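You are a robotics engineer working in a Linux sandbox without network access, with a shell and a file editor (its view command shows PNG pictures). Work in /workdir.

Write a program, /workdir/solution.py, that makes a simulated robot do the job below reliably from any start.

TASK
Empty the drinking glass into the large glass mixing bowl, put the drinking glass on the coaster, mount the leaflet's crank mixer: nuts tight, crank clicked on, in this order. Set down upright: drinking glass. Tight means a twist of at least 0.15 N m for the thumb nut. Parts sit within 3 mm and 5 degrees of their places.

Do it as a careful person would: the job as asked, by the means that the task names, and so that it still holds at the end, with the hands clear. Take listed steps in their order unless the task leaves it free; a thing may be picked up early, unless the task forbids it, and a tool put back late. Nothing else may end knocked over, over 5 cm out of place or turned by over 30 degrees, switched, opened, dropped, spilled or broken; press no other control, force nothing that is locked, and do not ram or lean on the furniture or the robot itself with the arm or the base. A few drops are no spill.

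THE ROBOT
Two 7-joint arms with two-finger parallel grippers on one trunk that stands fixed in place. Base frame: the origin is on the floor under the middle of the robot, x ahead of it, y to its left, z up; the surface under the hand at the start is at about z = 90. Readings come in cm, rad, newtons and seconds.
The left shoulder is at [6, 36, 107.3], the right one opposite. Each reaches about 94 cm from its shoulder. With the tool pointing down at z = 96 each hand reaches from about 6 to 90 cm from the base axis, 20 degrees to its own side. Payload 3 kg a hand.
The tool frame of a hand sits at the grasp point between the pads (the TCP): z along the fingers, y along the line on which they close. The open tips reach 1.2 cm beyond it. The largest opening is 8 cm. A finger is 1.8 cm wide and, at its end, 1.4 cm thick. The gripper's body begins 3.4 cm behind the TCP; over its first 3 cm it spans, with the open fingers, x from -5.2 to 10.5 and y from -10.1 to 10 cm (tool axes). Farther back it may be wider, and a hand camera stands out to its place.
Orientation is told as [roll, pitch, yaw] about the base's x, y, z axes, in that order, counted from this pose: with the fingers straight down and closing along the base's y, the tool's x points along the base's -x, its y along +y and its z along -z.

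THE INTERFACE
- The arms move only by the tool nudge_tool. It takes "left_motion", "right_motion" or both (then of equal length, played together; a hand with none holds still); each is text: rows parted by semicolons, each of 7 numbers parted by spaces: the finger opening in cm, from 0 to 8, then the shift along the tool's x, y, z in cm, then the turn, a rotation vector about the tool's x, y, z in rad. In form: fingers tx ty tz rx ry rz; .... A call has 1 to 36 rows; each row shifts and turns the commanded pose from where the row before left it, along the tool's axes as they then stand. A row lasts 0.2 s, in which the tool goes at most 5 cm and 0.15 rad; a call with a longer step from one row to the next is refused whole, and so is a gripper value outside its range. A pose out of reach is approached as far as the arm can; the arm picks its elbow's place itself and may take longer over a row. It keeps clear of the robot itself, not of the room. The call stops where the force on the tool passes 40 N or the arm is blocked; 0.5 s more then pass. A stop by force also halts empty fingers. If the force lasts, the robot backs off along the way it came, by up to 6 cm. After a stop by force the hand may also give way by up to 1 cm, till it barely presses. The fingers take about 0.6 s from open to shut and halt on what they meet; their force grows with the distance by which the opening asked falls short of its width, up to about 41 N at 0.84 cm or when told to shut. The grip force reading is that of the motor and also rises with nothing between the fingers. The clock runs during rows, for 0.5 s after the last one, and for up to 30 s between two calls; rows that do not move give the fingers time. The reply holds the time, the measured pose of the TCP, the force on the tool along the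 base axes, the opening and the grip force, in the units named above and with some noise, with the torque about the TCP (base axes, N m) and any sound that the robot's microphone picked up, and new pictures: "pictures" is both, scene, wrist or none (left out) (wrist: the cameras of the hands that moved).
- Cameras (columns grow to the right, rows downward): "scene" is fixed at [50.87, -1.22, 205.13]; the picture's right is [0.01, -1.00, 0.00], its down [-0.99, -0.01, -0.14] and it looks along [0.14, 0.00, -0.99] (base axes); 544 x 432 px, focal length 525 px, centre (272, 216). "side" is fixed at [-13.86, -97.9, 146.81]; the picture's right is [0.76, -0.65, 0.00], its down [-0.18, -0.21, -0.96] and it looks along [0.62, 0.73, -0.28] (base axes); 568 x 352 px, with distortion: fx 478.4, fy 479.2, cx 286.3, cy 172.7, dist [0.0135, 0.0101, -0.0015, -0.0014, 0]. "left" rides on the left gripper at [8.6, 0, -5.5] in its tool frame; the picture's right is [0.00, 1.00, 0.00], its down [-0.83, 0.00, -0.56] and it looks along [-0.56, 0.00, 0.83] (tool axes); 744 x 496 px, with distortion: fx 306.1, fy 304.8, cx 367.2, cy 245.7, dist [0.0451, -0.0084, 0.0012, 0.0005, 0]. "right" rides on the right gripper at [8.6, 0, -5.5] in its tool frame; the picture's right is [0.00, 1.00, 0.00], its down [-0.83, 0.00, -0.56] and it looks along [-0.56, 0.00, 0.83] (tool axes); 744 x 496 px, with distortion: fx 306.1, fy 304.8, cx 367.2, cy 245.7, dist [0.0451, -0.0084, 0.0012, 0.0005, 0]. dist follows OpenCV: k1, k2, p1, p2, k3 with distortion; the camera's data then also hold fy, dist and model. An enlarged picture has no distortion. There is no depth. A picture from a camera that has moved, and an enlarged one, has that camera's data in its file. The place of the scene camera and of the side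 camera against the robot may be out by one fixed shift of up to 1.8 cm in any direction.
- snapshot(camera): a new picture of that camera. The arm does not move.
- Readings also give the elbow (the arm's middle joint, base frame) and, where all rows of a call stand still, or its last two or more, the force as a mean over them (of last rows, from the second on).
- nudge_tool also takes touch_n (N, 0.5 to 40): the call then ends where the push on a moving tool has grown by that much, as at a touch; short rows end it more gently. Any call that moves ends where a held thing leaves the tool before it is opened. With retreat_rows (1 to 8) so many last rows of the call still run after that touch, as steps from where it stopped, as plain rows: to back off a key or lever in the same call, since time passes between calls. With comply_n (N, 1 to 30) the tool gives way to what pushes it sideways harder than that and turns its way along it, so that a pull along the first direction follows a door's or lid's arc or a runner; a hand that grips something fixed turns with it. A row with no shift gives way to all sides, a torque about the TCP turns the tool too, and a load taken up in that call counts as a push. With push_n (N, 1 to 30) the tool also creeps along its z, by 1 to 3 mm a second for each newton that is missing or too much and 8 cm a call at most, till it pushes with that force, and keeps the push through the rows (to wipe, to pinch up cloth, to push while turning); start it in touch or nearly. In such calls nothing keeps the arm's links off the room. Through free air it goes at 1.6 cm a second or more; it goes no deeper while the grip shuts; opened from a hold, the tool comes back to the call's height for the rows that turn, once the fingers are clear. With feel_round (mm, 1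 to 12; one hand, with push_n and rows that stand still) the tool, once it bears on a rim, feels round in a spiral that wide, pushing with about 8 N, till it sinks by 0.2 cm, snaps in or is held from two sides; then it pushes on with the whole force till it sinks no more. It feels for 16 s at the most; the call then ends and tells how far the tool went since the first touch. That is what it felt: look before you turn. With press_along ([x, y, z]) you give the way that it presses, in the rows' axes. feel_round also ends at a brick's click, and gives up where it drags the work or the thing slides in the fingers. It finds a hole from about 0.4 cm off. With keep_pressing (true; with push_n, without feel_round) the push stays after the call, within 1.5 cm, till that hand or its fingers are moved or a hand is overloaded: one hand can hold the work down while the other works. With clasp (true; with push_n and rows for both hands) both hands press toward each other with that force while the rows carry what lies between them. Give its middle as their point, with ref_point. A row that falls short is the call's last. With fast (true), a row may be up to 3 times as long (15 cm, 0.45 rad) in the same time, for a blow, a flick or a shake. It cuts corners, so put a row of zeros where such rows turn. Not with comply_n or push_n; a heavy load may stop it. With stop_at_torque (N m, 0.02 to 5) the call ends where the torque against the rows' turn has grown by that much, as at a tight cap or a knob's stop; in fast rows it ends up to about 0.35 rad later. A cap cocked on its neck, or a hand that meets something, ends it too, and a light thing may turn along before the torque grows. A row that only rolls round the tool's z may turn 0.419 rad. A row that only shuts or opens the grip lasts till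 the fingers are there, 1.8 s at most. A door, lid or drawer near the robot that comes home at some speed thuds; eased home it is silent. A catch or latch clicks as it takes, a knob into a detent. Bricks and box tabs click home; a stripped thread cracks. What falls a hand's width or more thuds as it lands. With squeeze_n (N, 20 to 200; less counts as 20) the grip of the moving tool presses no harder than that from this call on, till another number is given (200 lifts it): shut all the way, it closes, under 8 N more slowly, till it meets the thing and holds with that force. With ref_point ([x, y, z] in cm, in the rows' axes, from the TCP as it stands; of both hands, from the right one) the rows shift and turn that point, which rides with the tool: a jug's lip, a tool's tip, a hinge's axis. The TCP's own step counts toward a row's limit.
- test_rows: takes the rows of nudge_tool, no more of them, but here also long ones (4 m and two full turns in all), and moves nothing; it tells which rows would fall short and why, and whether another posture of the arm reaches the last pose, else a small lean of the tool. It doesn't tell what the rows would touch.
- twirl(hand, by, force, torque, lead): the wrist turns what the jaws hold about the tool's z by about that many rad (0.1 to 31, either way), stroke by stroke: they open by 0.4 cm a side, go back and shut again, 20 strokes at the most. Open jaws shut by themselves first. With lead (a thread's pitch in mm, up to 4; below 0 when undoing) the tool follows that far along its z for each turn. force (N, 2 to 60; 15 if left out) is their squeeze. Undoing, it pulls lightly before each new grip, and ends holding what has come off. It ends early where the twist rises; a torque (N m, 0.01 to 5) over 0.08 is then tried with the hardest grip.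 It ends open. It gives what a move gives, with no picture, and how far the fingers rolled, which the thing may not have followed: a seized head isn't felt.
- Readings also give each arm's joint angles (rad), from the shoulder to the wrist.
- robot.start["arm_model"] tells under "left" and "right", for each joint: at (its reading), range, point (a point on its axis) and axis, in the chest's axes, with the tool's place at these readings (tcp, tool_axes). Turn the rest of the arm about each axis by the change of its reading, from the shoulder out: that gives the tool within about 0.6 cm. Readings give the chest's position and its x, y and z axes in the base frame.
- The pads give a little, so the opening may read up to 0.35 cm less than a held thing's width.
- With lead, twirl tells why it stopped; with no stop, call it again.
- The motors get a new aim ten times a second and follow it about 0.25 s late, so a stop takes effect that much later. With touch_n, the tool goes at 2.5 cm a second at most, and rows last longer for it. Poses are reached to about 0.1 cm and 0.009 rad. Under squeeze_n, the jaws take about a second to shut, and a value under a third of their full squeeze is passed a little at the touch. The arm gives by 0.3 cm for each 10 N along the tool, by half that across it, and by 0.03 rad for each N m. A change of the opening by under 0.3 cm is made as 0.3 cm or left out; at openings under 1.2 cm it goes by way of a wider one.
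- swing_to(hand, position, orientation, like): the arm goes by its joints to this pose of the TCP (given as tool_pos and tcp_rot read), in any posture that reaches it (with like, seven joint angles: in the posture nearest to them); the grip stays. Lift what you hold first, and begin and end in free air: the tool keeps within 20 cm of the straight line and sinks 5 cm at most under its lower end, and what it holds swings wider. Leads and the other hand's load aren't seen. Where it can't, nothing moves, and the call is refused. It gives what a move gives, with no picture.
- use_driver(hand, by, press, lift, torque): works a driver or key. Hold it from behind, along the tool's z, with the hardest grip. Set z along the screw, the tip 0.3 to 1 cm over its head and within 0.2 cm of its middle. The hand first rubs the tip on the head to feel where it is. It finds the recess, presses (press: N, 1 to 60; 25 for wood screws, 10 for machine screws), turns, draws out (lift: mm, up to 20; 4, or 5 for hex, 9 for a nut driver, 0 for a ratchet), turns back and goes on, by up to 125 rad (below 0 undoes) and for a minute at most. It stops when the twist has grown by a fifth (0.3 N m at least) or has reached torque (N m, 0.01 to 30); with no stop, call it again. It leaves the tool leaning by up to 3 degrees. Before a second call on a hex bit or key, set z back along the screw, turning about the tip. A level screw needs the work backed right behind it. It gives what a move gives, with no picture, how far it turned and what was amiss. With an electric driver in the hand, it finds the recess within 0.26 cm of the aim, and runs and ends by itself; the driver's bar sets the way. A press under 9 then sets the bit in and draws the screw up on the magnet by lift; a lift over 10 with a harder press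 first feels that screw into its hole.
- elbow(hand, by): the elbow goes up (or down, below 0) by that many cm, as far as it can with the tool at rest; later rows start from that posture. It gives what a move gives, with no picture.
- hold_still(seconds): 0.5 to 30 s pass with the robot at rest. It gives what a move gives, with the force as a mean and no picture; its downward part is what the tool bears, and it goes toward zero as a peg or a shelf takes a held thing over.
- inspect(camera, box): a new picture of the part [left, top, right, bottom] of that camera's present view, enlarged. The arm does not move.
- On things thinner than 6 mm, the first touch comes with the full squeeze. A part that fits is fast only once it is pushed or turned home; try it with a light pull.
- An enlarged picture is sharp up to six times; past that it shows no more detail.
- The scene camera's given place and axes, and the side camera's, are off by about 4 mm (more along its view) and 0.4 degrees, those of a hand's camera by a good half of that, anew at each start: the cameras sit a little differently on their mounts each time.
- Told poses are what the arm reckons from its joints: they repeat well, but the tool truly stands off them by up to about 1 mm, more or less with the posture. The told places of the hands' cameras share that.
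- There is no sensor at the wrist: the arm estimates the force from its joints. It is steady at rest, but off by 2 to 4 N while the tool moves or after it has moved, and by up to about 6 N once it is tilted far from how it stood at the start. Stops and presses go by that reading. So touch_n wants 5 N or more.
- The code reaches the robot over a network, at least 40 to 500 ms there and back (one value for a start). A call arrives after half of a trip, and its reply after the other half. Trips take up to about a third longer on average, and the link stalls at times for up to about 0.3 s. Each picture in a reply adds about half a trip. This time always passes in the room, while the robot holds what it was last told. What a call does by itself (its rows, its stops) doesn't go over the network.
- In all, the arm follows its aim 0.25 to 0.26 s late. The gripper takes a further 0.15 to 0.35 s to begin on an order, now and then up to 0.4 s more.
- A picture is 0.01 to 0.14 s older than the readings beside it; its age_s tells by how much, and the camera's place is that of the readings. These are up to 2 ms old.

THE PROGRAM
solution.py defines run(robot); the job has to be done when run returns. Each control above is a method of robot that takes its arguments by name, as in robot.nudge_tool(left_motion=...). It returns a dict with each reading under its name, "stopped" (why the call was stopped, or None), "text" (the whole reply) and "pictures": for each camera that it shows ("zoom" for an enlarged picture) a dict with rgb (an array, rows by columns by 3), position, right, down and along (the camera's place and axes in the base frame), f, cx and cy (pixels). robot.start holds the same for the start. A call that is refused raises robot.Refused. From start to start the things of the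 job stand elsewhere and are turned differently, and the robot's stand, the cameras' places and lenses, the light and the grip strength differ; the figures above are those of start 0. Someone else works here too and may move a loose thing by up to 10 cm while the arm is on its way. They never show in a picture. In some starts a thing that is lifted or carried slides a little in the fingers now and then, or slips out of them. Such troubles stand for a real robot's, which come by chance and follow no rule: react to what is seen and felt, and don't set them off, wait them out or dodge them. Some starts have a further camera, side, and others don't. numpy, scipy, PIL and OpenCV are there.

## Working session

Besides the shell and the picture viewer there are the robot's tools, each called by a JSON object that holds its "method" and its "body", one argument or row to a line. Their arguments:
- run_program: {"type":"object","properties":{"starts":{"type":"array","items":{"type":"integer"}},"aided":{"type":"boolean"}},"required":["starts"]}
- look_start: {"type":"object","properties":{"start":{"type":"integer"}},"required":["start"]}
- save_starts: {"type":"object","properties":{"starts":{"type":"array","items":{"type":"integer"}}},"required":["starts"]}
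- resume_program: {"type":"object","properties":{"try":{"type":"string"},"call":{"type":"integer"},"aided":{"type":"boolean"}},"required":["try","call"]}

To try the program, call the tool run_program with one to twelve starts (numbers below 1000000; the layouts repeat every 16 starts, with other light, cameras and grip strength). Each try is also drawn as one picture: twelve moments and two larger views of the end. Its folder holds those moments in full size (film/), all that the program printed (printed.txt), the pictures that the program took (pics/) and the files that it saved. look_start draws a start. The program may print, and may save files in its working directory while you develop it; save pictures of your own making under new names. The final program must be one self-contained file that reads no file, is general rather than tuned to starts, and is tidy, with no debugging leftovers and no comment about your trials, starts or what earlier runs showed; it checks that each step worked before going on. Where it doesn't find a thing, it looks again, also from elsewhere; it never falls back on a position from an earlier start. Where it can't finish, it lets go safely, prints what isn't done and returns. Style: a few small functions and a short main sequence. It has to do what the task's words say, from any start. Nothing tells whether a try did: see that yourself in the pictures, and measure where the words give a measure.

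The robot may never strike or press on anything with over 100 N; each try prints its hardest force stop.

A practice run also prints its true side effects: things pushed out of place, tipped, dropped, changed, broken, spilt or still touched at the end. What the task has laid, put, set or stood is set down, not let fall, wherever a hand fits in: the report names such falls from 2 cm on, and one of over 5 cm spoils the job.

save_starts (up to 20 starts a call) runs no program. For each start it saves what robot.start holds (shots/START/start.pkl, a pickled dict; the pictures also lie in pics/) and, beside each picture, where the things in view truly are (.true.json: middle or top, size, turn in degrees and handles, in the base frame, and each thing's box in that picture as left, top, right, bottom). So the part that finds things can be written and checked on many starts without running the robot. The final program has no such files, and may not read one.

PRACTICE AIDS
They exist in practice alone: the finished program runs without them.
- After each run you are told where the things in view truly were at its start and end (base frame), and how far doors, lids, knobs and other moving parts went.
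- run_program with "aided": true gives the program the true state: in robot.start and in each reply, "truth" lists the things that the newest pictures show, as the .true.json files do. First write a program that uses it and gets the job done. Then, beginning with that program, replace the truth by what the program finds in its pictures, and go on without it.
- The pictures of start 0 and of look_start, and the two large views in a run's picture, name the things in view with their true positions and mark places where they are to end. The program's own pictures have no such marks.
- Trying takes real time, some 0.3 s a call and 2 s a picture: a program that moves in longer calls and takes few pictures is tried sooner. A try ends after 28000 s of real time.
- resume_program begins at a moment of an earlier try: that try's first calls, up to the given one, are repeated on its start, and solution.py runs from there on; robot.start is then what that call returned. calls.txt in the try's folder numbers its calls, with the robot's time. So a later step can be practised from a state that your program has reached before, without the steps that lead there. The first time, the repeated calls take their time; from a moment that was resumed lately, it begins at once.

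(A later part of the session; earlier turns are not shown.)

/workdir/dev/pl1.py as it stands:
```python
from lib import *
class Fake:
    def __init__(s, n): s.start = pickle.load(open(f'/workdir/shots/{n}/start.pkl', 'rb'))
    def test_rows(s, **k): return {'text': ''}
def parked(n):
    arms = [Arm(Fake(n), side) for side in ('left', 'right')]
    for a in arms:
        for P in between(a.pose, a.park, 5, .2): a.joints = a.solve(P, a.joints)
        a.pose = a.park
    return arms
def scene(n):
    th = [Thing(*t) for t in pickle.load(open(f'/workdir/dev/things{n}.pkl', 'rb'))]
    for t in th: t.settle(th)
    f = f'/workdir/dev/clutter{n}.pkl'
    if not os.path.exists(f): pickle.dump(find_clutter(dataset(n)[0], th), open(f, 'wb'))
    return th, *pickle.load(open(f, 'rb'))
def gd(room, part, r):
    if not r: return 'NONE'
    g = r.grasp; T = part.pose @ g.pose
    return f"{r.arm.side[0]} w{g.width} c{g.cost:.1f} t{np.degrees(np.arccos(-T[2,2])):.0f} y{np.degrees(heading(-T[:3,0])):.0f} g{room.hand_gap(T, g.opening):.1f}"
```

```bash
cd /workdir; cat src/c_vis.py src/d_find.py; cat dev/build.py
```

```text
# ---------------------------------------------------------------- pictures

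class View:
    """A picture with its camera's pose and the things that may hide others in it."""

    def __init__(self, picture, correction=np.eye(4), screens=()):
        self.camera = correction @ frame([picture[key] for key in ('right', 'down', 'along')], picture['position'])
        self.eye = place(self.camera)
        self.focal = np.array([picture['f'], picture.get('fy', picture['f'])])
        self.centre = np.array([picture['cx'], picture['cy']]) - 0.5
        self.lens = picture.get('dist', np.zeros(5))
        self.image = np.log(picture['rgb'].astype(np.float32) + 16)
        self.screens, self.layers = list(screens), {}

    def project(self, points):
        local = (points - self.eye) @ self.camera[:3, :3]
        x, y = np.moveaxis((local[..., :2] / np.maximum(local[..., 2:], 0.1)).clip(-2, 2), -1, 0)
        k1, k2, p1, p2, _ = self.lens
        r2 = x * x + y * y
        scale = 1 + k1 * r2 + k2 * r2 * r2 + 2 * (p1 * y + p2 * x)
        return (np.stack([x * scale + p2 * r2, y * scale + p1 * r2], -1) * self.focal + self.centre).astype(np.float32)

    def sees(self, points, screens=()):
        pixels = self.project(points)
        seen = ((pixels > 2) & (pixels < np.array(self.image.shape[1::-1]) - 3)).all(1)
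        for shape, pose in [*self.screens, *screens]:
            seen[seen] = ~shape.hides(apply(inv(pose), points[seen]), apply(inv(pose), self.eye), 0.06)
        return seen

    def sample(self, pixels, level=0):
        """The log colours at the pixels, blurred over some 2 ** (level / 2) of them."""
        if level not in self.layers:
            self.layers[level] = cv2.GaussianBlur(self.image, None, 0.7 * 2 ** (level / 2))
        return cv2.remap(self.layers[level], pixels, None, cv2.INTER_LINEAR, borderMode=cv2.BORDER_REPLICATE)


OFFSETS = np.arange(-13, 14)


def match_edges(shape, pose, view, spread, screens=()):
    """For each edge sample in view: its place, the direction across it, how far off the
    picture shows an edge, that edge's strength (0 to 1) and the length that the sample stands for."""
    index, on_outline = shape.outline(apply(inv(pose), view.eye))
    seen = view.sees(apply(pose, shape.edges[index, :3]), screens)
    edges, tones, on_outline = shape.edges[index[seen]], shape.tones[index[seen]], on_outline[seen]
    if len(edges) < 3:
        return np.zeros((0, 9))
    points, tangents = apply(pose, edges[:, :3]), edges[:, 3:6] @ pose[:3, :3].T
    rays = points - view.eye
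    across = np.cross(unit(rays), tangents)
    lengths = edges[:, 12] * norm(across, axis=1)
    across = unit(across) * np.sign((across * ((edges[:, 6:9] + edges[:, 9:12]) @ pose[:3, :3].T)).sum(1) + 1e-9)[:, None]
    pixel = np.median(rays @ view.camera[:3, 2]) / view.focal[0]
    step = max(spread / 4, 0.6 * pixel, 0.05 * (tones == RIM).any())
    lines = points[:, None] + OFFSETS[:, None] * step * across[:, None]
    level = int(max(0, 2 * np.log2(step / pixel / 0.7)))
    slide = 2 * step * tangents[:, None]
    before, after = view.sample(view.project(lines - slide), level), view.sample(view.project(lines + slide), level)
    colours = (before + after + view.sample(view.project(lines), level)) / 3
    change = colours[:, 4:] - colours[:, :-4]
    tone = np.where(on_outline | (tones == RIM), tones, PLAIN)[:, None]
    ridge = cv2.blur(colours.mean(2), (3, 1))
    ridge = cv2.morphologyEx(ridge, cv2.MORPH_BLACKHAT, np.ones((1, int(0.45 / step) * 2 + 3)))[:, 2:-2]
    response = np.select([tone == DARK, tone == RED, tone == RIM],
                         [change.mean(2), change[..., 1] - change[..., 0], cv2.blur(ridge, (int(0.15 / step) * 2 + 1, 1))],
                         norm(change, axis=2) / 1.7)
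    left, middle, right = response[:, :-2], response[:, 1:-1], response[:, 2:]
    contrast = (middle - 0.5 * norm(after - before, axis=2)[:, 3:-3] / 1.7).clip(0)
    strength = np.where((middle > left) & (middle >= right), contrast ** 2, 0)
    strength /= strength + np.where(tone == PLAIN, 0.07, 0.2) ** 2
    offsets = step * (OFFSETS[3:-3] + ((left - right) / (2 * (left + right - 2 * middle) - 1e-9)).clip(-0.5, 0.5))
    best = np.arange(len(points)), (strength * np.exp(-0.5 * (offsets / (6 * step)) ** 2)).argmax(1)
    return np.c_[points, across, offsets[best], strength[best], lengths]


def support(matches, tolerance, expected=0.0):
    """The share of a shape's visible edges that the pictures bear out. What they lack of an expected length counts as chance."""
    agree = matches[:, 7] * np.exp(-0.5 * (matches[:, 6] / tolerance) ** 2)
    lack = max(0, expected - matches[:, 8].sum())
    return (agree @ matches[:, 8] + 0.25 * lack) / (matches[:, 8].sum() + lack + 2)


def likeliest(shape, guesses, views, expected=0.0):
    """The guessed poses, those first that the views roughly bear out."""
    return sorted(guesses, key=lambda guess: -support(np.vstack([match_edges(shape, guess, view, 0.3) for view in views]), 0.3, expected))


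def fit(shape, guess, views, doubt, spreads=(0.5, 0.25, 0.12, 0.06), axes=None, screens=()):
    """The pose near guess that suits the views best, and its support.

    doubt: how far guess may be off along and about the axes (the base's, if none are given)."""
    axes = shift(*place(guess)) if axes is None else axes
    change, pose = np.zeros(6), guess
    for spread in np.repeat(spreads, 2):
        matches = np.vstack([match_edges(shape, pose, view, spread, screens) for view in views])
        points, across = apply(inv(axes), matches[:, :3]), matches[:, 3:6] @ axes[:3, :3]
        slopes, step = np.c_[across, np.cross(points - change[:3], across)], np.zeros(6)
        for _ in range(4):
            left = matches[:, 6] - slopes @ step
            weights = matches[:, 7] * matches[:, 8] / (1 + (left / spread * 1.5) ** 2) ** 2 / spread ** 2
            prior = np.asarray(doubt, float) ** -2
            step = np.linalg.solve((slopes.T * weights) @ slopes + np.diag(prior),
                                   (slopes.T * weights) @ matches[:, 6] - prior * change)
        change = change + step
        pose = axes @ shift(*change[:3]) @ turn(change[3:]) @ inv(axes) @ guess
    matches[:, 6] -= slopes @ step
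    return pose, support(matches, max(spreads[-1], 0.08))


# ---------------------------------------------------------------- finding things

CELL = 0.3
GRID = np.stack(np.meshgrid(np.arange(26, 116, CELL), np.arange(-72, 72, CELL), indexing='ij'), -1)


def stands_out(colours, size, how):
    return cv2.morphologyEx(colours.mean(2), how, np.ones((int(size / CELL) | 1,) * 2))


CUES = {
    'dark': lambda c: stands_out(c, 6, cv2.MORPH_BLACKHAT) * 2.5 - 0.8,
    'line': lambda c: stands_out(c, 1.2, cv2.MORPH_BLACKHAT) * 5 - 0.2,
    'faint line': lambda c: stands_out(c, 1.2, cv2.MORPH_BLACKHAT) * 16 - 0.5,
    'busy': lambda c: stands_out(c, 1.6, cv2.MORPH_GRADIENT) * 12 - 1.6,
    'white': lambda c: c.mean(2) * 1.5 + 0.3,
    'red': lambda c: (c @ [1, -1, 0] - abs(c @ [0, 1, -1])) * 2.5,
    'tan': lambda c: c @ [2.5, 0, -2.5],
    'green': lambda c: np.where(abs(c @ [1, 0, -1]) < 0.3, c @ [-8, 16, -8] + 0.2, 0),
}


def overhead(views, z, cue):
    """A map of how strongly the views show a cue at height z."""
    points = np.dstack([GRID, np.full(GRID.shape[:2], z)])
    coarse = points[2::4, 2::4]
    total, count = 0, 0.5
    for view in views:
        seen = view.sees(coarse.reshape(-1, 3)).reshape(coarse.shape[:2]) & (norm(coarse - view.eye, axis=2) < 62)
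        seen = cv2.resize(seen.astype(np.float32), GRID.shape[1::-1]) > 0.99
        colours = view.sample(view.project(points), 1)
        total = total + seen * CUES[cue](colours - np.median(colours[seen][::7], axis=0)).clip(0, 1)
        count = count + seen
    return (total / count).astype(np.float32)


def peaks(chart, size, count, least=0.1):
    """Poses on the table where a map looks like a ring or disc (outer, inner radius) or a bar ([length, width])."""
    bar = isinstance(size, list)
    span = np.arange(-(reach := int((norm(size) / 2 if bar else size[0]) / CELL) + 6), reach + 1) * CELL
    x, y = np.meshgrid(span, span, indexing='ij')
    yaws = np.linspace(0, pi, int(size[0] * max(1, 2 / size[1])), endpoint=False) if bar else [0.0]
    scores = []
    for yaw in yaws:
        if bar:
            out = np.maximum(abs(x * cos(yaw) + y * sin(yaw)) - size[0] / 2, abs(y * cos(yaw) - x * sin(yaw)) - size[1] / 2)
        else:
            out = np.maximum(np.hypot(x, y) - size[0], size[1] - np.hypot(x, y))
        inside, around = (out <= 0) & (out > -2.5), (out > 0.3) & (out < 1.5)
        scores.append(cv2.filter2D(chart, -1, (inside / inside.sum() - around / around.sum()).astype(np.float32)))
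    best, found = np.max(scores, 0), []
    while len(found) < count and best.max() > least:
        at = np.unravel_index(best.argmax(), best.shape)
        found.append(shift(*GRID[at], TABLE) @ turn(Z, yaws[int(np.argmax([score[at] for score in scores]))]))
        best[norm(GRID - GRID[at], axis=2) < max(2, 0.3 * size[0])] = 0
    return found


ROUND = ('beater', 'nut', 'glass', 'bowl', 'side bowl', 'coaster')
TUMBLING = ('beater', 'crank')
MATS = {'mixer board': 0.8, 'crank board': 0.8, 'coaster': 0.6}


def all_ways(pose, count):
    return [turn(Z, angle) @ pose for angle in np.arange(count) * 2 * pi / count]


def resting(kind, pose):
    """The pose, moved so that such a thing stands with its middle on the origin."""
    points = apply(pose, SHAPES[kind].corners)
    return shift(*-(points.min(0) + points.max(0))[:2] / 2, -points[:, 2].min()) @ pose


def stands_level(kind, pose):
    return kind not in TUMBLING and pose[2, 2] > 0.994


def doubt_of(kind, pose):
    """How far a thing may be off a known pose, along and about the base's axes."""
    return [0.6, 0.6, 0.08, 0.004, 0.004, 0.1] if stands_level(kind, pose) else [0.6, 0.6, 0.2, 0.09, 0.09, 0.1]


FALLEN_NUT = [pose for tilt, count in ((0.78, 8), (pi / 2, 8), (pi, 1)) for pose in all_ways(resting('nut', turn(Y, tilt)), count)]


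class Thing:
    """base: the thing on which it has been seated, if any."""

    def __init__(self, kind, pose, score=1.0):
        self.kind, self.shape, self.pose, self.score = kind, SHAPES[kind], pose, score
        self.base, self.tight = None, False

    def settle(self, things):
        """Lets the thing rest on the table or a mat, and gives a lying beater a level y axis."""
        if self.kind != 'beater' and self.pose[2, 2] > 0.994:
            self.pose = shift(*self.at) @ turn(Z, heading(self.pose[:3, 0]))
        points = apply(self.pose, self.shape.corners)
        heights = points[:, 2] - TABLE
        for mat in [thing for thing in things if thing.kind in MATS and self.kind not in MATS]:
            heights -= MATS[mat.kind] * (abs(apply(inv(mat.pose), points)[:, :2]) < mat.shape.corners.max(0)[:2]).all(1)
        if abs(heights.min()) < 0.7 and not self.hangs:
            self.pose = shift(z=-heights.min()) @ self.pose
        if self.kind == 'beater' and not self.hangs:
            self.pose = self.pose @ turn(Z, heading(-self.pose[2]))

    def refit(self, views, doubt, screens, axes=None, guess=None):
        """The pose near the known one that suits the views, and its support. A round thing keeps its spin."""
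        guess = self.pose if guess is None else guess
        pose, score = fit(self.shape, guess, views, doubt, axes=axes, screens=screens)
        return pose @ turn(Z, rotvec(inv(pose) @ guess)[2] * (self.kind in ROUND)), score

    def search(self, views, screens):
        """The best of the fits from the known pose and, if that has little support, from poses round it."""
        finds = [self.refit(views, doubt_of(self.kind, self.pose), screens)]
        if finds[0][1] < 0.62:
            guesses = [shift(*apply(spin, 0.5 * X)) @ self.pose for spin in all_ways(shift(), 6)]
            if self.kind in TUMBLING:
                guesses += [about(self.at, turn(Z, angle)) @ self.pose for angle in (0.2, -0.2)]
            if self.kind == 'nut' and not self.base:
                foot = shift(*self.middle[:2], apply(self.pose, self.shape.corners)[:, 2].min())
                guesses += [foot @ rest for rest in (shift(), *FALLEN_NUT)]
            finds += [self.refit(views, doubt_of(self.kind, guess), screens, guess=guess) for guess in guesses]
        return max(finds, key=lambda find: find[1] + 0.03 * (find is finds[0]))

    def distance(self, pose):
        """How far the thing is from a pose, at its farthest corner."""
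        return norm(apply(self.pose, self.shape.corners) - apply(pose, self.shape.corners), axis=1).max()

    @property
    def hangs(self):
        return self.kind == 'beater' and self.pose[2, 2] > 0.7

    @property
    def at(self):
        return place(self.pose)

    @property
    def middle(self):
        return apply(self.pose, self.shape.cloud.mean(0))


# For each kind: the cue that shows it, at what height and size, the number of places to try,
# the poses that it may have there, and how far it may then be off in height and in tilt.
LOOKS = {
    'bowl': [('line', 10.2, (11.4, 10.8), 2, [shift()], 0.15, 0.003)],
    'side bowl': [('line', 8.9, (10, 9.4), 4, [shift()], 0.15, 0.003)],
    'leaflet': [('faint line', 0, [42, 1], 8, [turn(Z, -pi / 2) @ shift(9.65, y) for y in range(-13, 14)], 0.1, 0.003)],
    'mixer board': [('green', 0.8, [34, 23], 3, all_ways(shift(), 2), 0.1, 0.003)],
    'crank board': [('green', 0.8, [15, 13], 4, all_ways(shift(), 4), 0.1, 0.003)],
    'bridge': [('white', 3, [21.6, 4.8], 5, [shift(x, 0, 2.8) for x in range(-5, 6)], 0.5, 0.03)],
    'gearbox': [('red', 1.3, [19.2, 4], 3, [shift(z=0.6)], 0.5, 0.03)],
    'glass': [('line', 10.8, (4.25, 3.7), 4, [shift(z=0.2)], 0.3, 0.003)],
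    'coaster': [('tan', 0.6, (4.8, 0), 4, [shift()], 0.1, 0.003)],
    'beater': [('dark', 1.9, (1.5, 0), 14, all_ways(shift(z=2.3) @ turn(Y, 1.5) @ shift(z=0.55), 16), 0.5, 0.1),
               ('dark', 11.2, (1.9, 0), 8, [shift(z=11.2), shift(z=10.4)], 0.5, 0.2)],
    'crank': [('dark', 1.9, (1.5, 0), 14, all_ways(shift(-5.6, 0, 0.7), 18)
               + all_ways(shift(z=1.9) @ turn(X, 1.43) @ shift(-5.6, 0, -3), 18)
               + all_ways(shift(z=1.9) @ turn(X, -1.43) @ shift(-5.6, 0, -3), 18), 0.4, 0.08)],
    'nut': [('dark', 1.9, (1.5, 0), 14, [shift(z=0.6)], 0.5, 0.02)],
    'fallen nut': [('dark', 1.9, (1.5, 0), 14, [shift(z=0.6) @ pose for pose in FALLEN_NUT], 0.5, 0.1)],
}


OPAQUE = ('leaflet', 'mixer board', 'bridge', 'gearbox')


def screens_of(things):
    return [(thing.shape, thing.pose) for thing in things if thing.kind in OPAQUE]


def best_views(views, point, count, screens):
    clear = [view for view in views if view.sees(point + np.eye(3) + 0.3 * Z, screens).all()]
    return sorted(clear, key=lambda view: norm(view.eye - point))[:count]


def candidates(kind, looks, views, known, spots):
    """Fits of a kind at the places where its cue shows. spots keeps the places found for each cue."""
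    shape, screens, rough = SHAPES[kind], screens_of(known), []
    for cue, z, size, count, poses, rise, tilt in looks:
        if (key := (cue, z, str(size))) not in spots:
            spots[key] = peaks(overhead(views, TABLE + z, cue), size, count, 0.2 if cue == 'dark' else 0.02)
        for spot in spots[key]:
            near = best_views(views, place(spot) + z * Z, 5, screens if cue == 'dark' else ())
            if len(near) < 2:
                continue
            guesses = likeliest(shape, [spot @ pose for pose in poses], near[:2])
            doubt = [1.5, 1.5, rise, tilt, tilt, 0.2]
            rough += [(*fit(shape, guess, near[:3], doubt, (0.7, 0.35), screens=screens), near, doubt)
                      for guess in guesses[:3]]
    rough = [trial for trial in sorted(rough, key=lambda trial: -trial[1])
             if np.mean([view.sees(apply(trial[0], shape.edges[::5, :3]), screens) for view in trial[2]]) > 0.25]
    return [Thing(kind, *fit(shape, pose, near, doubt, (0.3, 0.2, 0.12), screens=screens))
            for pose, _, near, doubt in rough[:12 if kind == 'beater' else 6]]


# What is sought, in this order; the kinds of which there are two; the support that a find needs.
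SOUGHT = [['bowl', 'side bowl'], ['leaflet'], ['mixer board'], ['crank board'], ['bridge'], ['gearbox'], ['coaster'],
          ['glass'], ['crank', 'nut', 'beater'], ['fallen nut']]
TWINS = ('side bowl', 'nut', 'beater')
NEEDED = {'bowl': 0.25, 'side bowl': 0.22, 'leaflet': 0.3, 'mixer board': 0.35, 'crank board': 0.4, 'bridge': 0.45,
          'gearbox': 0.38, 'coaster': 0.35, 'glass': 0.3, 'crank': 0.4, 'nut': 0.36, 'beater': 0.25}


def overlap(one, other):
    points = apply(inv(other.pose) @ one.pose, one.shape.edges[::3, :3])
    if one.kind == other.kind or 'bowl' in one.kind and 'bowl' in other.kind:
        return norm(one.middle - other.middle) < (2 if one.kind in ('nut', 'beater') else 10)
    return other.kind not in MATS and other.shape.distance(points, 0) < -0.4


def find_things(views, known):
    """The known things and all others that the views show."""
    def lacking(kind):
        return sum(thing.kind == kind for thing in things) < 1 + (kind in TWINS)
    things, spots = list(known), {}
    for group in SOUGHT:
        finds = [thing for name in group if lacking(kind := name.removeprefix('fallen '))
                 for thing in candidates(kind, LOOKS[name], views, things, spots)]
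        for thing in sorted(finds, key=lambda find: -find.score):
            if lacking(thing.kind) and thing.score > NEEDED[thing.kind] and not any(overlap(thing, other) for other in things):
                thing.settle(things)
                things.append(thing)
    return things


def find_clutter(views, things):
    """Points on all else that lies on the table, taken to be round in section, and places where the table is bare."""
    busy = np.minimum(overhead(views, TABLE + 1, 'busy'), overhead(views, TABLE + 3, 'busy')) > 0.35
    clouds = [apply(thing.pose, thing.shape.cloud) for thing in things]
    for thing, cloud in zip(things, clouds):
        blur = 2 if thing.kind in MATS else np.clip(0.6 * (cloud[:, 2].max() - TABLE), 2.5, 6)
        busy[busy] = cKDTree(cloud[:, :2]).query(GRID[busy], distance_upper_bound=blur)[0] > blur
    busy = cv2.morphologyEx(busy.astype(np.uint8), cv2.MORPH_CLOSE, np.ones((13, 13)))
    depths = CELL * cv2.distanceTransform(busy, cv2.DIST_L2, 3).clip(0, 3.3 / CELL)
    radii = cv2.dilate(depths, np.ones((19, 19)))
    spots = np.dstack([GRID, radii + np.sqrt(depths * (2 * radii - depths))])[::3, ::3][(busy * radii)[::3, ::3] > 0.75]
    places = np.array(list(product(range(35, 56, 4), range(-32, 33, 4))))
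    space = cKDTree(np.vstack([spots, *clouds])[:, :2]).query(places)[0]
    return np.vstack([spots * [1, 1, share] + TABLE * Z for share in (0.33, 0.67, 1)]), places[space > min(9, space.max() - 1)]
import sys, glob, base64, pickle, argparse
a = argparse.ArgumentParser(); a.add_argument('--resume'); a.add_argument('--last', type=int, default=99); a.add_argument('--final', action='store_true'); a.add_argument('-v', action='store_true'); a = a.parse_args()
src = ''.join(open(f).read() for f in sorted(glob.glob('/workdir/src/[a-z]_*.py')))
if not a.final:
    st = open(a.resume, 'rb').read() if a.resume else b''
    if st: print('resume at call', pickle.loads(st)['calls'])
    src += f"\n_RESUME = {base64.b64encode(st)!r}\n_LAST = {a.last}\n_VERBOSE = {a.v}\n" + open('/workdir/dev/hooks.py').read()
compile(src, 'solution.py', 'exec')
open('/workdir/solution.py', 'w').write(src)
```

```bash
cd /workdir; python dev/build.py --final; wc solution.py; cd dev; (OMP_NUM_THREADS=1 nohup python syn.py "range(6,160)" > /tmp/syn1.txt 2>&1 &) ; sleep 1
```

```text
 1593 10414 82868 solution.py
```

{"method": "run_program", "body": {
  "starts": [41,43,45,46,47,48,49,50,51,52]
}}

```text
start 41: the program ran to its end; ended at 588 s after 422 calls; force stops 0; side effects: none; picture: runs/028_start41/film.png
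truly, at the start (base frame, cm): drinking glass middle [65.9, -14.3, 95.4], turned -91.0 degrees; large glass mixing bowl middle [65.0, 5.0, 95.2], turned -90.0 degrees; coaster top [69.6, -28.5, 90.5], turned -101.0 degrees; mixer bridge middle [59.0, 36.5, 93.3], turned 0.0 degrees; beater middle [68.0, 27.8, 97.1], turned 123.0 degrees; beater middle [77.7, 29.6, 92.1], turned 110.0 degrees; gearbox middle [52.4, 23.3, 93.1], turned 180.0 degrees; thumb nut middle [48.6, -15.2, 91.6], turned -94.0 degrees; thumb nut middle [43.9, -37.1, 90.8], turned -169.0 degrees; crank middle [54.8, -19.2, 93.1], turned -94.0 degrees; glass flour bowl middle [59.0, -41.5, 94.5], turned -70.0 degrees; crank board middle [51.8, -18.9, 90.8], turned -94.0 degrees
truly, at the end (base frame, cm): drinking glass middle [70.0, -28.4, 96.0], turned 73.0 degrees; large glass mixing bowl middle [65.0, 5.0, 95.2], turned -90.0 degrees; coaster top [69.7, -28.5, 90.5], turned -101.0 degrees; mixer bridge middle [65.1, 5.0, 101.7], turned 90.0 degrees; beater middle [68.0, 27.8, 97.1], turned 122.0 degrees; beater middle [77.7, 29.6, 92.1], turned 110.0 degrees; gearbox middle [52.4, 23.3, 93.1], turned 180.0 degrees; thumb nut middle [48.6, -15.2, 91.6], turned -94.0 degrees; thumb nut middle [43.9, -37.1, 90.8], turned -169.0 degrees; crank middle [54.8, -19.2, 93.1], turned -94.0 degrees; glass flour bowl middle [59.0, -41.5, 94.5], turned -70.0 degrees; balloon whisk middle [62.8, 47.5, 92.2], turned 4.0 degrees
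truly, parts that move: kitchen scale tare button slides from 0 (shut) to 2 (open) mm: -0 at the start, -0 to -0 on the way, -0 at the end
the left arm fell short: stopped in row 1 (left hand): the held thing left the tool; the commanded pose is now the measured one
the bridge is not to be seen
the bridge is not to be seen
the bridge is not to be seen
the bridge is not to be seen
the bridge is not to be seen
the bridge is not to be seen
the bridge is not to be seen
the bridge is not to be seen
the bridge is not to be seen
Not done: set the bridge on the bowl; hang the first beater; hang the second beater; leave the bowl in its place; put the gearbox on; put the first nut on; tighten it; put the second nut on; tighten it; set the mixer straight; click the crank on; leave the mixer in the middle of the bowl

start 43: the program ran to its end; ended at 1092 s after 552 calls; force stops 0; side effects: none; picture: runs/028_start43/film.png
truly, at the start (base frame, cm): drinking glass middle [76.5, -18.3, 95.4], turned -99.0 degrees; large glass mixing bowl middle [70.0, 0.0, 95.2], turned -90.0 degrees; coaster top [75.0, -31.7, 90.5], turned -94.0 degrees; mixer bridge middle [66.2, 31.3, 93.3], turned 0.0 degrees; beater middle [76.1, 19.6, 97.4], turned -90.0 degrees; beater middle [87.6, 30.4, 92.0], turned 22.0 degrees; gearbox middle [63.1, 20.8, 93.1], turned 0.0 degrees; thumb nut middle [53.9, -20.6, 91.6], turned -91.0 degrees; thumb nut middle [53.7, -27.6, 91.6], turned -91.0 degrees; crank middle [59.8, -25.4, 92.0], turned 65.0 degrees
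truly, at the end (base frame, cm): drinking glass middle [74.9, -31.5, 96.0], turned 65.0 degrees; large glass mixing bowl middle [70.0, 0.0, 95.2], turned -90.0 degrees; coaster top [75.0, -31.7, 90.5], turned -94.0 degrees; mixer bridge middle [70.1, -0.1, 101.6], turned 90.0 degrees; beater middle [70.0, 2.0, 97.5], turned -90.0 degrees; beater middle [70.1, -2.3, 97.5], turned 60.0 degrees; gearbox middle [70.0, -0.2, 104.3], turned 90.0 degrees; thumb nut middle [70.1, -8.3, 103.2], turned -126.0 degrees; thumb nut middle [70.1, 8.1, 103.2], turned -116.0 degrees; crank middle [70.1, 2.7, 107.7], turned 89.0 degrees; kitchen scale tare button middle [54.4, 62.5, 91.9], slid to -0.0 (shut 0.0, open 0.2); glass flour bowl middle [64.0, -46.5, 94.5], turned -70.0 degrees; balloon whisk middle [67.8, 42.5, 92.2], turned 4.0 degrees
truly, parts that move: kitchen scale tare button slides from 0 (shut) to 2 (open) mm: -0 at the start, -0 to -0 on the way, -0 at the end

start 45: the program ran to its end; ended at 904 s after 549 calls; force stops 0; side effects: none; picture: runs/028_start45/film.png
truly, at the start (base frame, cm): drinking glass middle [70.7, -19.3, 95.4], turned -91.0 degrees; large glass mixing bowl middle [50.3, 0.1, 95.2], turned -86.0 degrees; coaster top [70.4, -31.5, 90.5], turned -117.0 degrees; mixer bridge middle [51.9, 23.6, 92.9], turned 11.0 degrees; beater middle [74.3, 17.8, 92.4], turned -159.0 degrees; beater middle [69.5, 33.0, 92.4], turned 114.0 degrees; gearbox middle [72.1, -2.7, 92.3], turned -54.0 degrees; thumb nut middle [49.8, -19.9, 91.6], turned -91.0 degrees; thumb nut middle [49.7, -26.9, 91.6], turned -91.0 degrees; crank middle [56.2, -23.5, 93.1], turned -91.0 degrees; glass flour bowl middle [59.0, -46.5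, 94.5], turned -70.0 degrees
truly, at the end (base frame, cm): drinking glass middle [70.2, -31.6, 96.0], turned 89.0 degrees; large glass mixing bowl middle [50.3, 0.1, 95.2], turned -86.0 degrees; coaster top [70.4, -31.5, 90.5], turned -116.0 degrees; mixer bridge middle [50.3, 0.1, 101.6], turned 90.0 degrees; beater middle [50.4, -2.1, 97.5], turned 136.0 degrees; beater middle [50.4, 2.2, 97.5], turned 76.0 degrees; gearbox middle [50.3, 0.1, 104.3], turned 90.0 degrees; thumb nut middle [50.3, -8.1, 103.2], turned -123.0 degrees; thumb nut middle [50.4, 8.3, 103.2], turned -123.0 degrees; crank middle [50.4, -2.7, 107.7], turned -89.0 degrees; glass flour bowl middle [59.0, -46.5, 94.5], turned -70.0 degrees; balloon whisk middle [62.8, 42.5, 92.2], turned 4.0 degrees; kitchen scale tare button middle [49.4, 62.5, 91.9], slid to -0.0 (shut 0.0, open 0.2); tablespoon middle [59.0, 51.0, 90.9], turned -2.0 degrees; crank board middle [53.2, -23.4, 90.8], turned -91.0 degrees
truly, parts that move: kitchen scale tare button slides from 0 (shut) to 2 (open) mm: -0 at the start, -0 to -0 on the way, -0 at the end
the left arm fell short: stopped in row 10 (left hand): the held thing left the tool; the commanded pose is now the measured one

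start 46: the program ran to its end; ended at 996 s after 583 calls; force stops 0; side effects: none; picture: runs/028_start46/film.png
truly, at the start (base frame, cm): drinking glass middle [76.9, -12.6, 95.4], turned -94.0 degrees; large glass mixing bowl middle [65.0, 5.0, 95.2], turned -90.0 degrees; coaster top [75.5, -24.5, 90.5], turned -106.0 degrees; mixer bridge middle [59.0, 36.5, 93.3], turned 0.0 degrees; beater middle [68.9, 24.8, 97.4], turned -90.0 degrees; beater middle [75.7, 24.8, 97.4], turned -90.0 degrees; gearbox middle [55.9, 26.0, 93.1], turned 0.0 degrees; thumb nut middle [49.9, -17.6, 91.6], turned 10.0 degrees; thumb nut middle [56.4, -21.3, 91.6], turned -24.0 degrees; crank middle [57.1, -14.6, 91.9], turned -163.0 degrees; mixer board middle [62.5, 31.0, 95.6], turned -90.0 degrees
truly, at the end (base frame, cm): drinking glass middle [75.6, -24.5, 96.0], turned 56.0 degrees; large glass mixing bowl middle [65.0, 5.0, 95.2], turned -90.0 degrees; coaster top [75.5, -24.5, 90.5], turned -106.0 degrees; mixer bridge middle [65.1, 5.0, 101.6], turned 90.0 degrees; beater middle [65.1, 7.1, 97.5], turned -101.0 degrees; beater middle [65.0, 2.9, 97.5], turned -100.0 degrees; gearbox middle [65.0, 5.1, 104.3], turned 90.0 degrees; thumb nut middle [65.0, 13.2, 103.2], turned -19.0 degrees; thumb nut middle [65.1, -3.2, 103.2], turned -59.0 degrees; crank middle [65.0, 2.2, 107.7], turned -90.0 degrees; glass flour bowl middle [59.0, -41.5, 94.5], turned -70.0 degrees; balloon whisk middle [62.8, 47.5, 92.2], turned 4.0 degrees
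truly, parts that move: kitchen scale tare button slides from 0 (shut) to 2 (open) mm: -0 at the start, -0 to -0 on the way, -0 at the end
there is no way to carry the nut on

start 47: the program ran to its end; ended at 1054 s after 601 calls; force stops 0; side effects: none; picture: runs/028_start47/film.png
truly, at the start (base frame, cm): drinking glass middle [68.5, -18.2, 95.4], turned -86.0 degrees; large glass mixing bowl middle [65.0, 0.0, 95.2], turned -90.0 degrees; coaster top [70.0, -33.1, 90.5], turned -64.0 degrees; mixer bridge middle [59.0, 31.5, 93.3], turned 0.0 degrees; beater middle [79.1, 28.9, 92.0], turned 47.0 degrees; beater middle [47.0, 9.9, 91.6], turned -40.0 degrees; gearbox middle [55.9, 21.0, 93.1], turned 0.0 degrees; thumb nut middle [48.1, -21.0, 91.6], turned -86.0 degrees; thumb nut middle [50.7, -25.1, 91.6], turned 110.0 degrees; crank middle [54.9, -24.0, 93.1], turned -86.0 degrees
truly, at the end (base frame, cm): drinking glass middle [69.8, -33.0, 96.0], turned 79.0 degrees; large glass mixing bowl middle [65.0, 0.0, 95.2], turned -90.0 degrees; coaster top [70.1, -33.1, 90.5], turned -64.0 degrees; mixer bridge middle [64.9, 0.0, 101.6], turned 90.0 degrees; beater middle [65.0, -2.1, 97.5], turned 62.0 degrees; beater middle [65.0, 2.3, 97.5], turned 75.0 degrees; gearbox middle [65.0, 0.2, 104.3], turned 89.0 degrees; thumb nut middle [64.9, -8.2, 103.2], turned -120.0 degrees; thumb nut middle [65.0, 8.2, 103.2], turned 72.0 degrees; crank middle [65.0, -2.7, 107.7], turned -90.0 degrees; glass flour bowl middle [59.0, -46.5, 94.5], turned -70.0 degrees; balloon whisk middle [62.8, 42.5, 92.2], turned 4.0 degrees; kitchen scale tare button middle [49.4, 62.5, 91.9], slid to -0.0 (shut 0.0, open 0.2); crank board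 middle [51.9, -24.2, 90.8], turned -86.0 degrees; tablespoon middle [59.0, 51.0, 90.9], turned -2.0 degrees
truly, parts that move: kitchen scale tare button slides from 0 (shut) to 2 (open) mm: -0 at the start, -0 to -0 on the way, -0 at the end
the beater is not where it was
the beater is not to be seen

start 48: the program ran to its end; ended at 1404 s after 832 calls; force stops 0; side effects: none; picture: runs/028_start48/film.png
truly, at the start (base frame, cm): drinking glass middle [75.4, -22.1, 95.4], turned -91.0 degrees; large glass mixing bowl middle [75.0, -5.0, 95.2], turned -90.0 degrees; coaster top [82.5, -35.5, 90.5], turned -105.0 degrees; mixer bridge middle [69.0, 26.5, 93.3], turned 0.0 degrees; beater middle [74.0, 8.8, 92.0], turned 107.0 degrees; beater middle [88.8, 24.4, 92.0], turned -138.0 degrees; gearbox middle [60.6, 17.1, 93.1], turned 169.0 degrees; thumb nut middle [59.1, -25.4, 91.6], turned -87.0 degrees; thumb nut middle [61.1, -30.3, 91.6], turned 165.0 degrees; crank middle [66.2, -25.7, 92.0], turned -70.0 degrees
truly, at the end (base frame, cm): drinking glass middle [82.3, -35.6, 96.0], turned 28.0 degrees; large glass mixing bowl middle [75.0, -5.0, 95.2], turned -91.0 degrees; coaster top [82.5, -35.5, 90.5], turned -105.0 degrees; mixer bridge middle [74.7, -5.1, 101.6], turned -91.0 degrees; beater middle [74.8, -2.9, 97.5], turned -31.0 degrees; beater middle [74.7, -7.2, 97.5], turned 119.0 degrees; gearbox middle [74.7, -5.1, 104.3], turned 89.0 degrees; thumb nut middle [42.5, -19.5, 90.8], turned -105.0 degrees; thumb nut middle [74.5, -13.3, 103.2], turned 124.0 degrees; crank middle [66.3, -25.7, 92.0], turned -70.0 degrees; kitchen scale tare button middle [59.4, 57.5, 91.9], slid to -0.0 (shut 0.0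, open 0.2)
truly, parts that move: kitchen scale tare button slides from 0 (shut) to 2 (open) mm: -0 at the start, -0 to -0 on the way, -0 at the end
the right arm fell short: stopped in row 9 (right hand): the held thing left the tool; the commanded pose is now the measured one
the nut does not come into line
the nut does not go home
the hand does not get round the nut
no hand can get at the nut
no hand can get at the nut
no hand can get at the nut
no hand can get at the nut
no hand can get at the nut
no hand can get at the nut
Not done: put the second nut on; tighten it; set the mixer straight; click the crank on; leave the mixer in the middle of the bowl

start 49: the program ran to its end; ended at 986 s after 552 calls; force stops 0; side effects: none; picture: runs/028_start49/film.png
truly, at the start (base frame, cm): drinking glass middle [66.4, -2.8, 95.4], turned -90.0 degrees; large glass mixing bowl middle [59.0, 15.2, 95.2], turned -92.0 degrees; coaster top [69.9, -18.3, 90.5], turned -117.0 degrees; mixer bridge middle [59.0, 46.5, 93.3], turned 0.0 degrees; beater middle [79.4, 28.6, 91.6], turned 146.0 degrees; beater middle [75.3, 45.2, 92.4], turned -179.0 degrees; gearbox middle [55.9, 36.0, 93.1], turned 0.0 degrees; thumb nut middle [49.0, -5.7, 91.6], turned -87.0 degrees; thumb nut middle [51.1, -10.6, 91.6], turned -1.0 degrees; crank middle [55.7, -8.9, 93.1], turned -87.0 degrees; glass flour bowl middle [59.0, -31.5, 94.5], turned -70.0 degrees; crank board middle [52.7, -9.0, 90.8], turned -87.0 degrees; mixer board middle [62.5, 41.0, 95.6], turned -90.0 degrees; coaster middle [69.9, -18.3, 90.3], turned -117.0 degrees
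truly, at the end (base frame, cm): drinking glass middle [70.0, -18.4, 96.0], turned 105.0 degrees; large glass mixing bowl middle [59.0, 15.2, 95.2], turned -91.0 degrees; coaster top [70.0, -18.4, 90.5], turned -117.0 degrees; mixer bridge middle [58.9, 15.3, 101.6], turned 90.0 degrees; beater middle [58.9, 17.5, 97.5], turned 135.0 degrees; beater middle [59.0, 13.1, 97.5], turned 90.0 degrees; gearbox middle [58.9, 15.3, 104.3], turned 90.0 degrees; thumb nut middle [58.9, 7.1, 103.2], turned -126.0 degrees; thumb nut middle [59.0, 23.5, 103.2], turned -42.0 degrees; crank middle [58.9, 12.5, 107.7], turned -90.0 degrees; glass flour bowl middle [59.0, -31.5, 94.5], turned -70.0 degrees; balloon whisk middle [62.8, 57.5, 92.2], turned 4.0 degrees; rubber spatula middle [58.0, -49.0, 90.6], turned 3.0 degrees; pastry brush middle [59.0, -56.5, 90.6], turned -4.0 degrees; mixer board middle [62.5, 41.0, 95.6], turned -90.0 degrees
truly, parts that move: kitchen scale tare button slides from 0 (shut) to 2 (open) mm: -0 at the start, -0 to -0 on the way, -0 at the end
there is no way to lift the beater

start 50: the program ran to its end; ended at 1236 s after 695 calls; force stops 0; side effects: none; picture: runs/028_start50/film.png
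truly, at the start (base frame, cm): drinking glass middle [70.6, -22.9, 95.4], turned -80.0 degrees; large glass mixing bowl middle [70.0, -5.0, 95.2], turned -90.0 degrees; coaster top [74.6, -36.8, 90.5], turned -96.0 degrees; mixer bridge middle [63.9, 26.4, 93.3], turned 0.0 degrees; beater middle [73.8, 14.6, 97.4], turned -90.0 degrees; beater middle [82.2, 21.3, 92.0], turned 79.0 degrees; gearbox middle [58.7, 13.3, 93.1], turned -169.0 degrees; thumb nut middle [53.7, -26.0, 91.6], turned -90.0 degrees; thumb nut middle [53.7, -33.0, 91.6], turned -90.0 degrees; crank middle [61.9, -34.0, 91.8], turned -170.0 degrees
truly, at the end (base frame, cm): drinking glass middle [74.6, -36.6, 96.0], turned 115.0 degrees; large glass mixing bowl middle [70.0, -5.0, 95.2], turned -90.0 degrees; coaster top [74.7, -36.8, 90.5], turned -96.0 degrees; mixer bridge middle [69.9, -4.9, 101.6], turned -90.0 degrees; beater middle [69.9, -2.8, 97.5], turned -94.0 degrees; beater middle [69.9, -7.1, 97.5], turned 15.0 degrees; gearbox middle [70.0, -5.0, 104.3], turned 90.0 degrees; thumb nut middle [69.9, -13.1, 103.2], turned -150.0 degrees; thumb nut middle [70.0, 3.3, 103.2], turned -128.0 degrees; crank middle [70.1, -7.9, 107.7], turned -90.0 degrees; kitchen scale tare button middle [54.4, 57.5, 91.9], slid to -0.0 (shut 0.0, open 0.2); glass flour bowl middle [64.0, -51.5, 94.5], turned -70.0 degrees; balloon whisk middle [67.8, 37.5, 92.2], turned 4.0 degrees; crank board middle [57.2, -29.5, 90.8], turned -90.0 degrees
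truly, parts that move: kitchen scale tare button slides from 0 (shut) to 2 (open) mm: -0 at the start, -0 to -0 on the way, -0 at the end
the fingers have no good hold on the beater
the beater is not to be seen
the beater is not where it was
the right arm fell short: stopped in row 4 (right hand): the held thing left the tool; the commanded pose is now the measured one
the right arm fell short: stopped in row 1 (right hand): the held thing left the tool; the commanded pose is now the measured one

start 51: the program ran to its end; ended at 1157 s after 667 calls; force stops 0; side effects: mx beater1 is still touched; picture: runs/028_start51/film.png
truly, at the start (base frame, cm): drinking glass middle [78.6, -12.5, 95.4], turned -86.0 degrees; large glass mixing bowl middle [75.0, 5.0, 95.2], turned -90.0 degrees; coaster top [85.4, -27.7, 90.5], turned -102.0 degrees; mixer bridge middle [69.0, 36.5, 93.3], turned 0.0 degrees; beater middle [60.6, 1.3, 91.7], turned 19.0 degrees; beater middle [61.3, 17.1, 92.1], turned 39.0 degrees; gearbox middle [65.9, 26.0, 93.1], turned 0.0 degrees; thumb nut middle [58.0, -15.9, 91.6], turned -85.0 degrees; thumb nut middle [58.6, -22.8, 91.6], turned -85.0 degrees; crank middle [63.9, -18.1, 92.0], turned -75.0 degrees; mixer board middle [72.5, 31.0, 95.6], turned -90.0 degrees
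truly, at the end (base frame, cm): drinking glass middle [85.5, -27.6, 96.0], turned 64.0 degrees; large glass mixing bowl middle [75.0, 5.0, 95.2], turned -90.0 degrees; coaster top [85.4, -27.7, 90.5], turned -102.0 degrees; mixer bridge middle [75.0, 5.1, 101.7], turned -90.0 degrees; beater middle [74.9, 3.0, 97.5], turned -160.0 degrees; beater middle [16.6, -8.7, 8.7], turned -139.0 degrees; gearbox middle [65.9, 26.0, 93.1], turned 0.0 degrees; thumb nut middle [58.0, -15.9, 91.6], turned -85.0 degrees; thumb nut middle [58.6, -22.8, 91.6], turned -85.0 degrees; crank middle [63.9, -18.1, 92.0], turned -75.0 degrees
the left arm fell short: stopped in row 12 (left hand): the held thing left the tool; the commanded pose is now the measured one
the beater is not where it was
the right arm fell short: stopped in row 5 (right hand): the held thing left the tool; the commanded pose is now the measured one
the beater is not where it was
the right arm fell short: stopped in row 8 (right hand): the held thing left the tool; the commanded pose is now the measured one
the beater is not to be seen
the beater is not to be seen
the beater is not to be seen
the beater is not to be seen
the beater is not to be seen
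the beater is not to be seen
the beater is not to be seen
the beater is not to be seen
the beater is not where it was
no hand can get at the beater
Not done: hang the second beater; leave the bowl in its place; put the gearbox on; put the first nut on; tighten it; put the second nut on; tighten it; set the mixer straight; click the crank on; leave the mixer in the middle of the bowl

start 52: the program ran to its end; ended at 1150 s after 699 calls; force stops 0; side effects: none; picture: runs/028_start52/film.png
truly, at the start (base frame, cm): drinking glass middle [73.4, -3.3, 95.4], turned -83.0 degrees; large glass mixing bowl middle [70.0, 15.0, 95.2], turned -90.0 degrees; coaster top [72.5, -19.7, 90.5], turned -95.0 degrees; mixer bridge middle [65.1, 46.1, 93.3], turned -1.0 degrees; beater middle [74.9, 34.3, 97.4], turned -91.0 degrees; beater middle [81.7, 34.3, 97.4], turned -91.0 degrees; gearbox middle [61.9, 35.7, 93.1], turned -1.0 degrees; thumb nut middle [53.5, -4.8, 91.6], turned -81.0 degrees; thumb nut middle [54.6, -11.7, 91.6], turned -81.0 degrees; crank middle [60.8, -5.7, 92.0], turned -124.0 degrees
truly, at the end (base frame, cm): drinking glass middle [72.6, -19.5, 96.0], turned 96.0 degrees; large glass mixing bowl middle [70.0, 15.0, 95.2], turned -90.0 degrees; coaster top [72.6, -19.7, 90.5], turned -95.0 degrees; mixer bridge middle [70.1, 15.0, 101.6], turned -89.0 degrees; beater middle [70.1, 17.2, 97.5], turned -82.0 degrees; beater middle [70.0, 12.9, 97.5], turned -78.0 degrees; gearbox middle [70.1, 15.0, 104.3], turned -89.0 degrees; thumb nut middle [70.0, 23.2, 103.2], turned -108.0 degrees; thumb nut middle [70.2, 6.8, 103.2], turned -112.0 degrees; crank middle [70.1, 12.2, 107.7], turned -89.0 degrees; glass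 flour bowl middle [64.0, -31.5, 94.5], turned -70.0 degrees; balloon whisk middle [67.8, 57.5, 92.2], turned 4.0 degrees
the beater is not where it was
the nut does not go home
```

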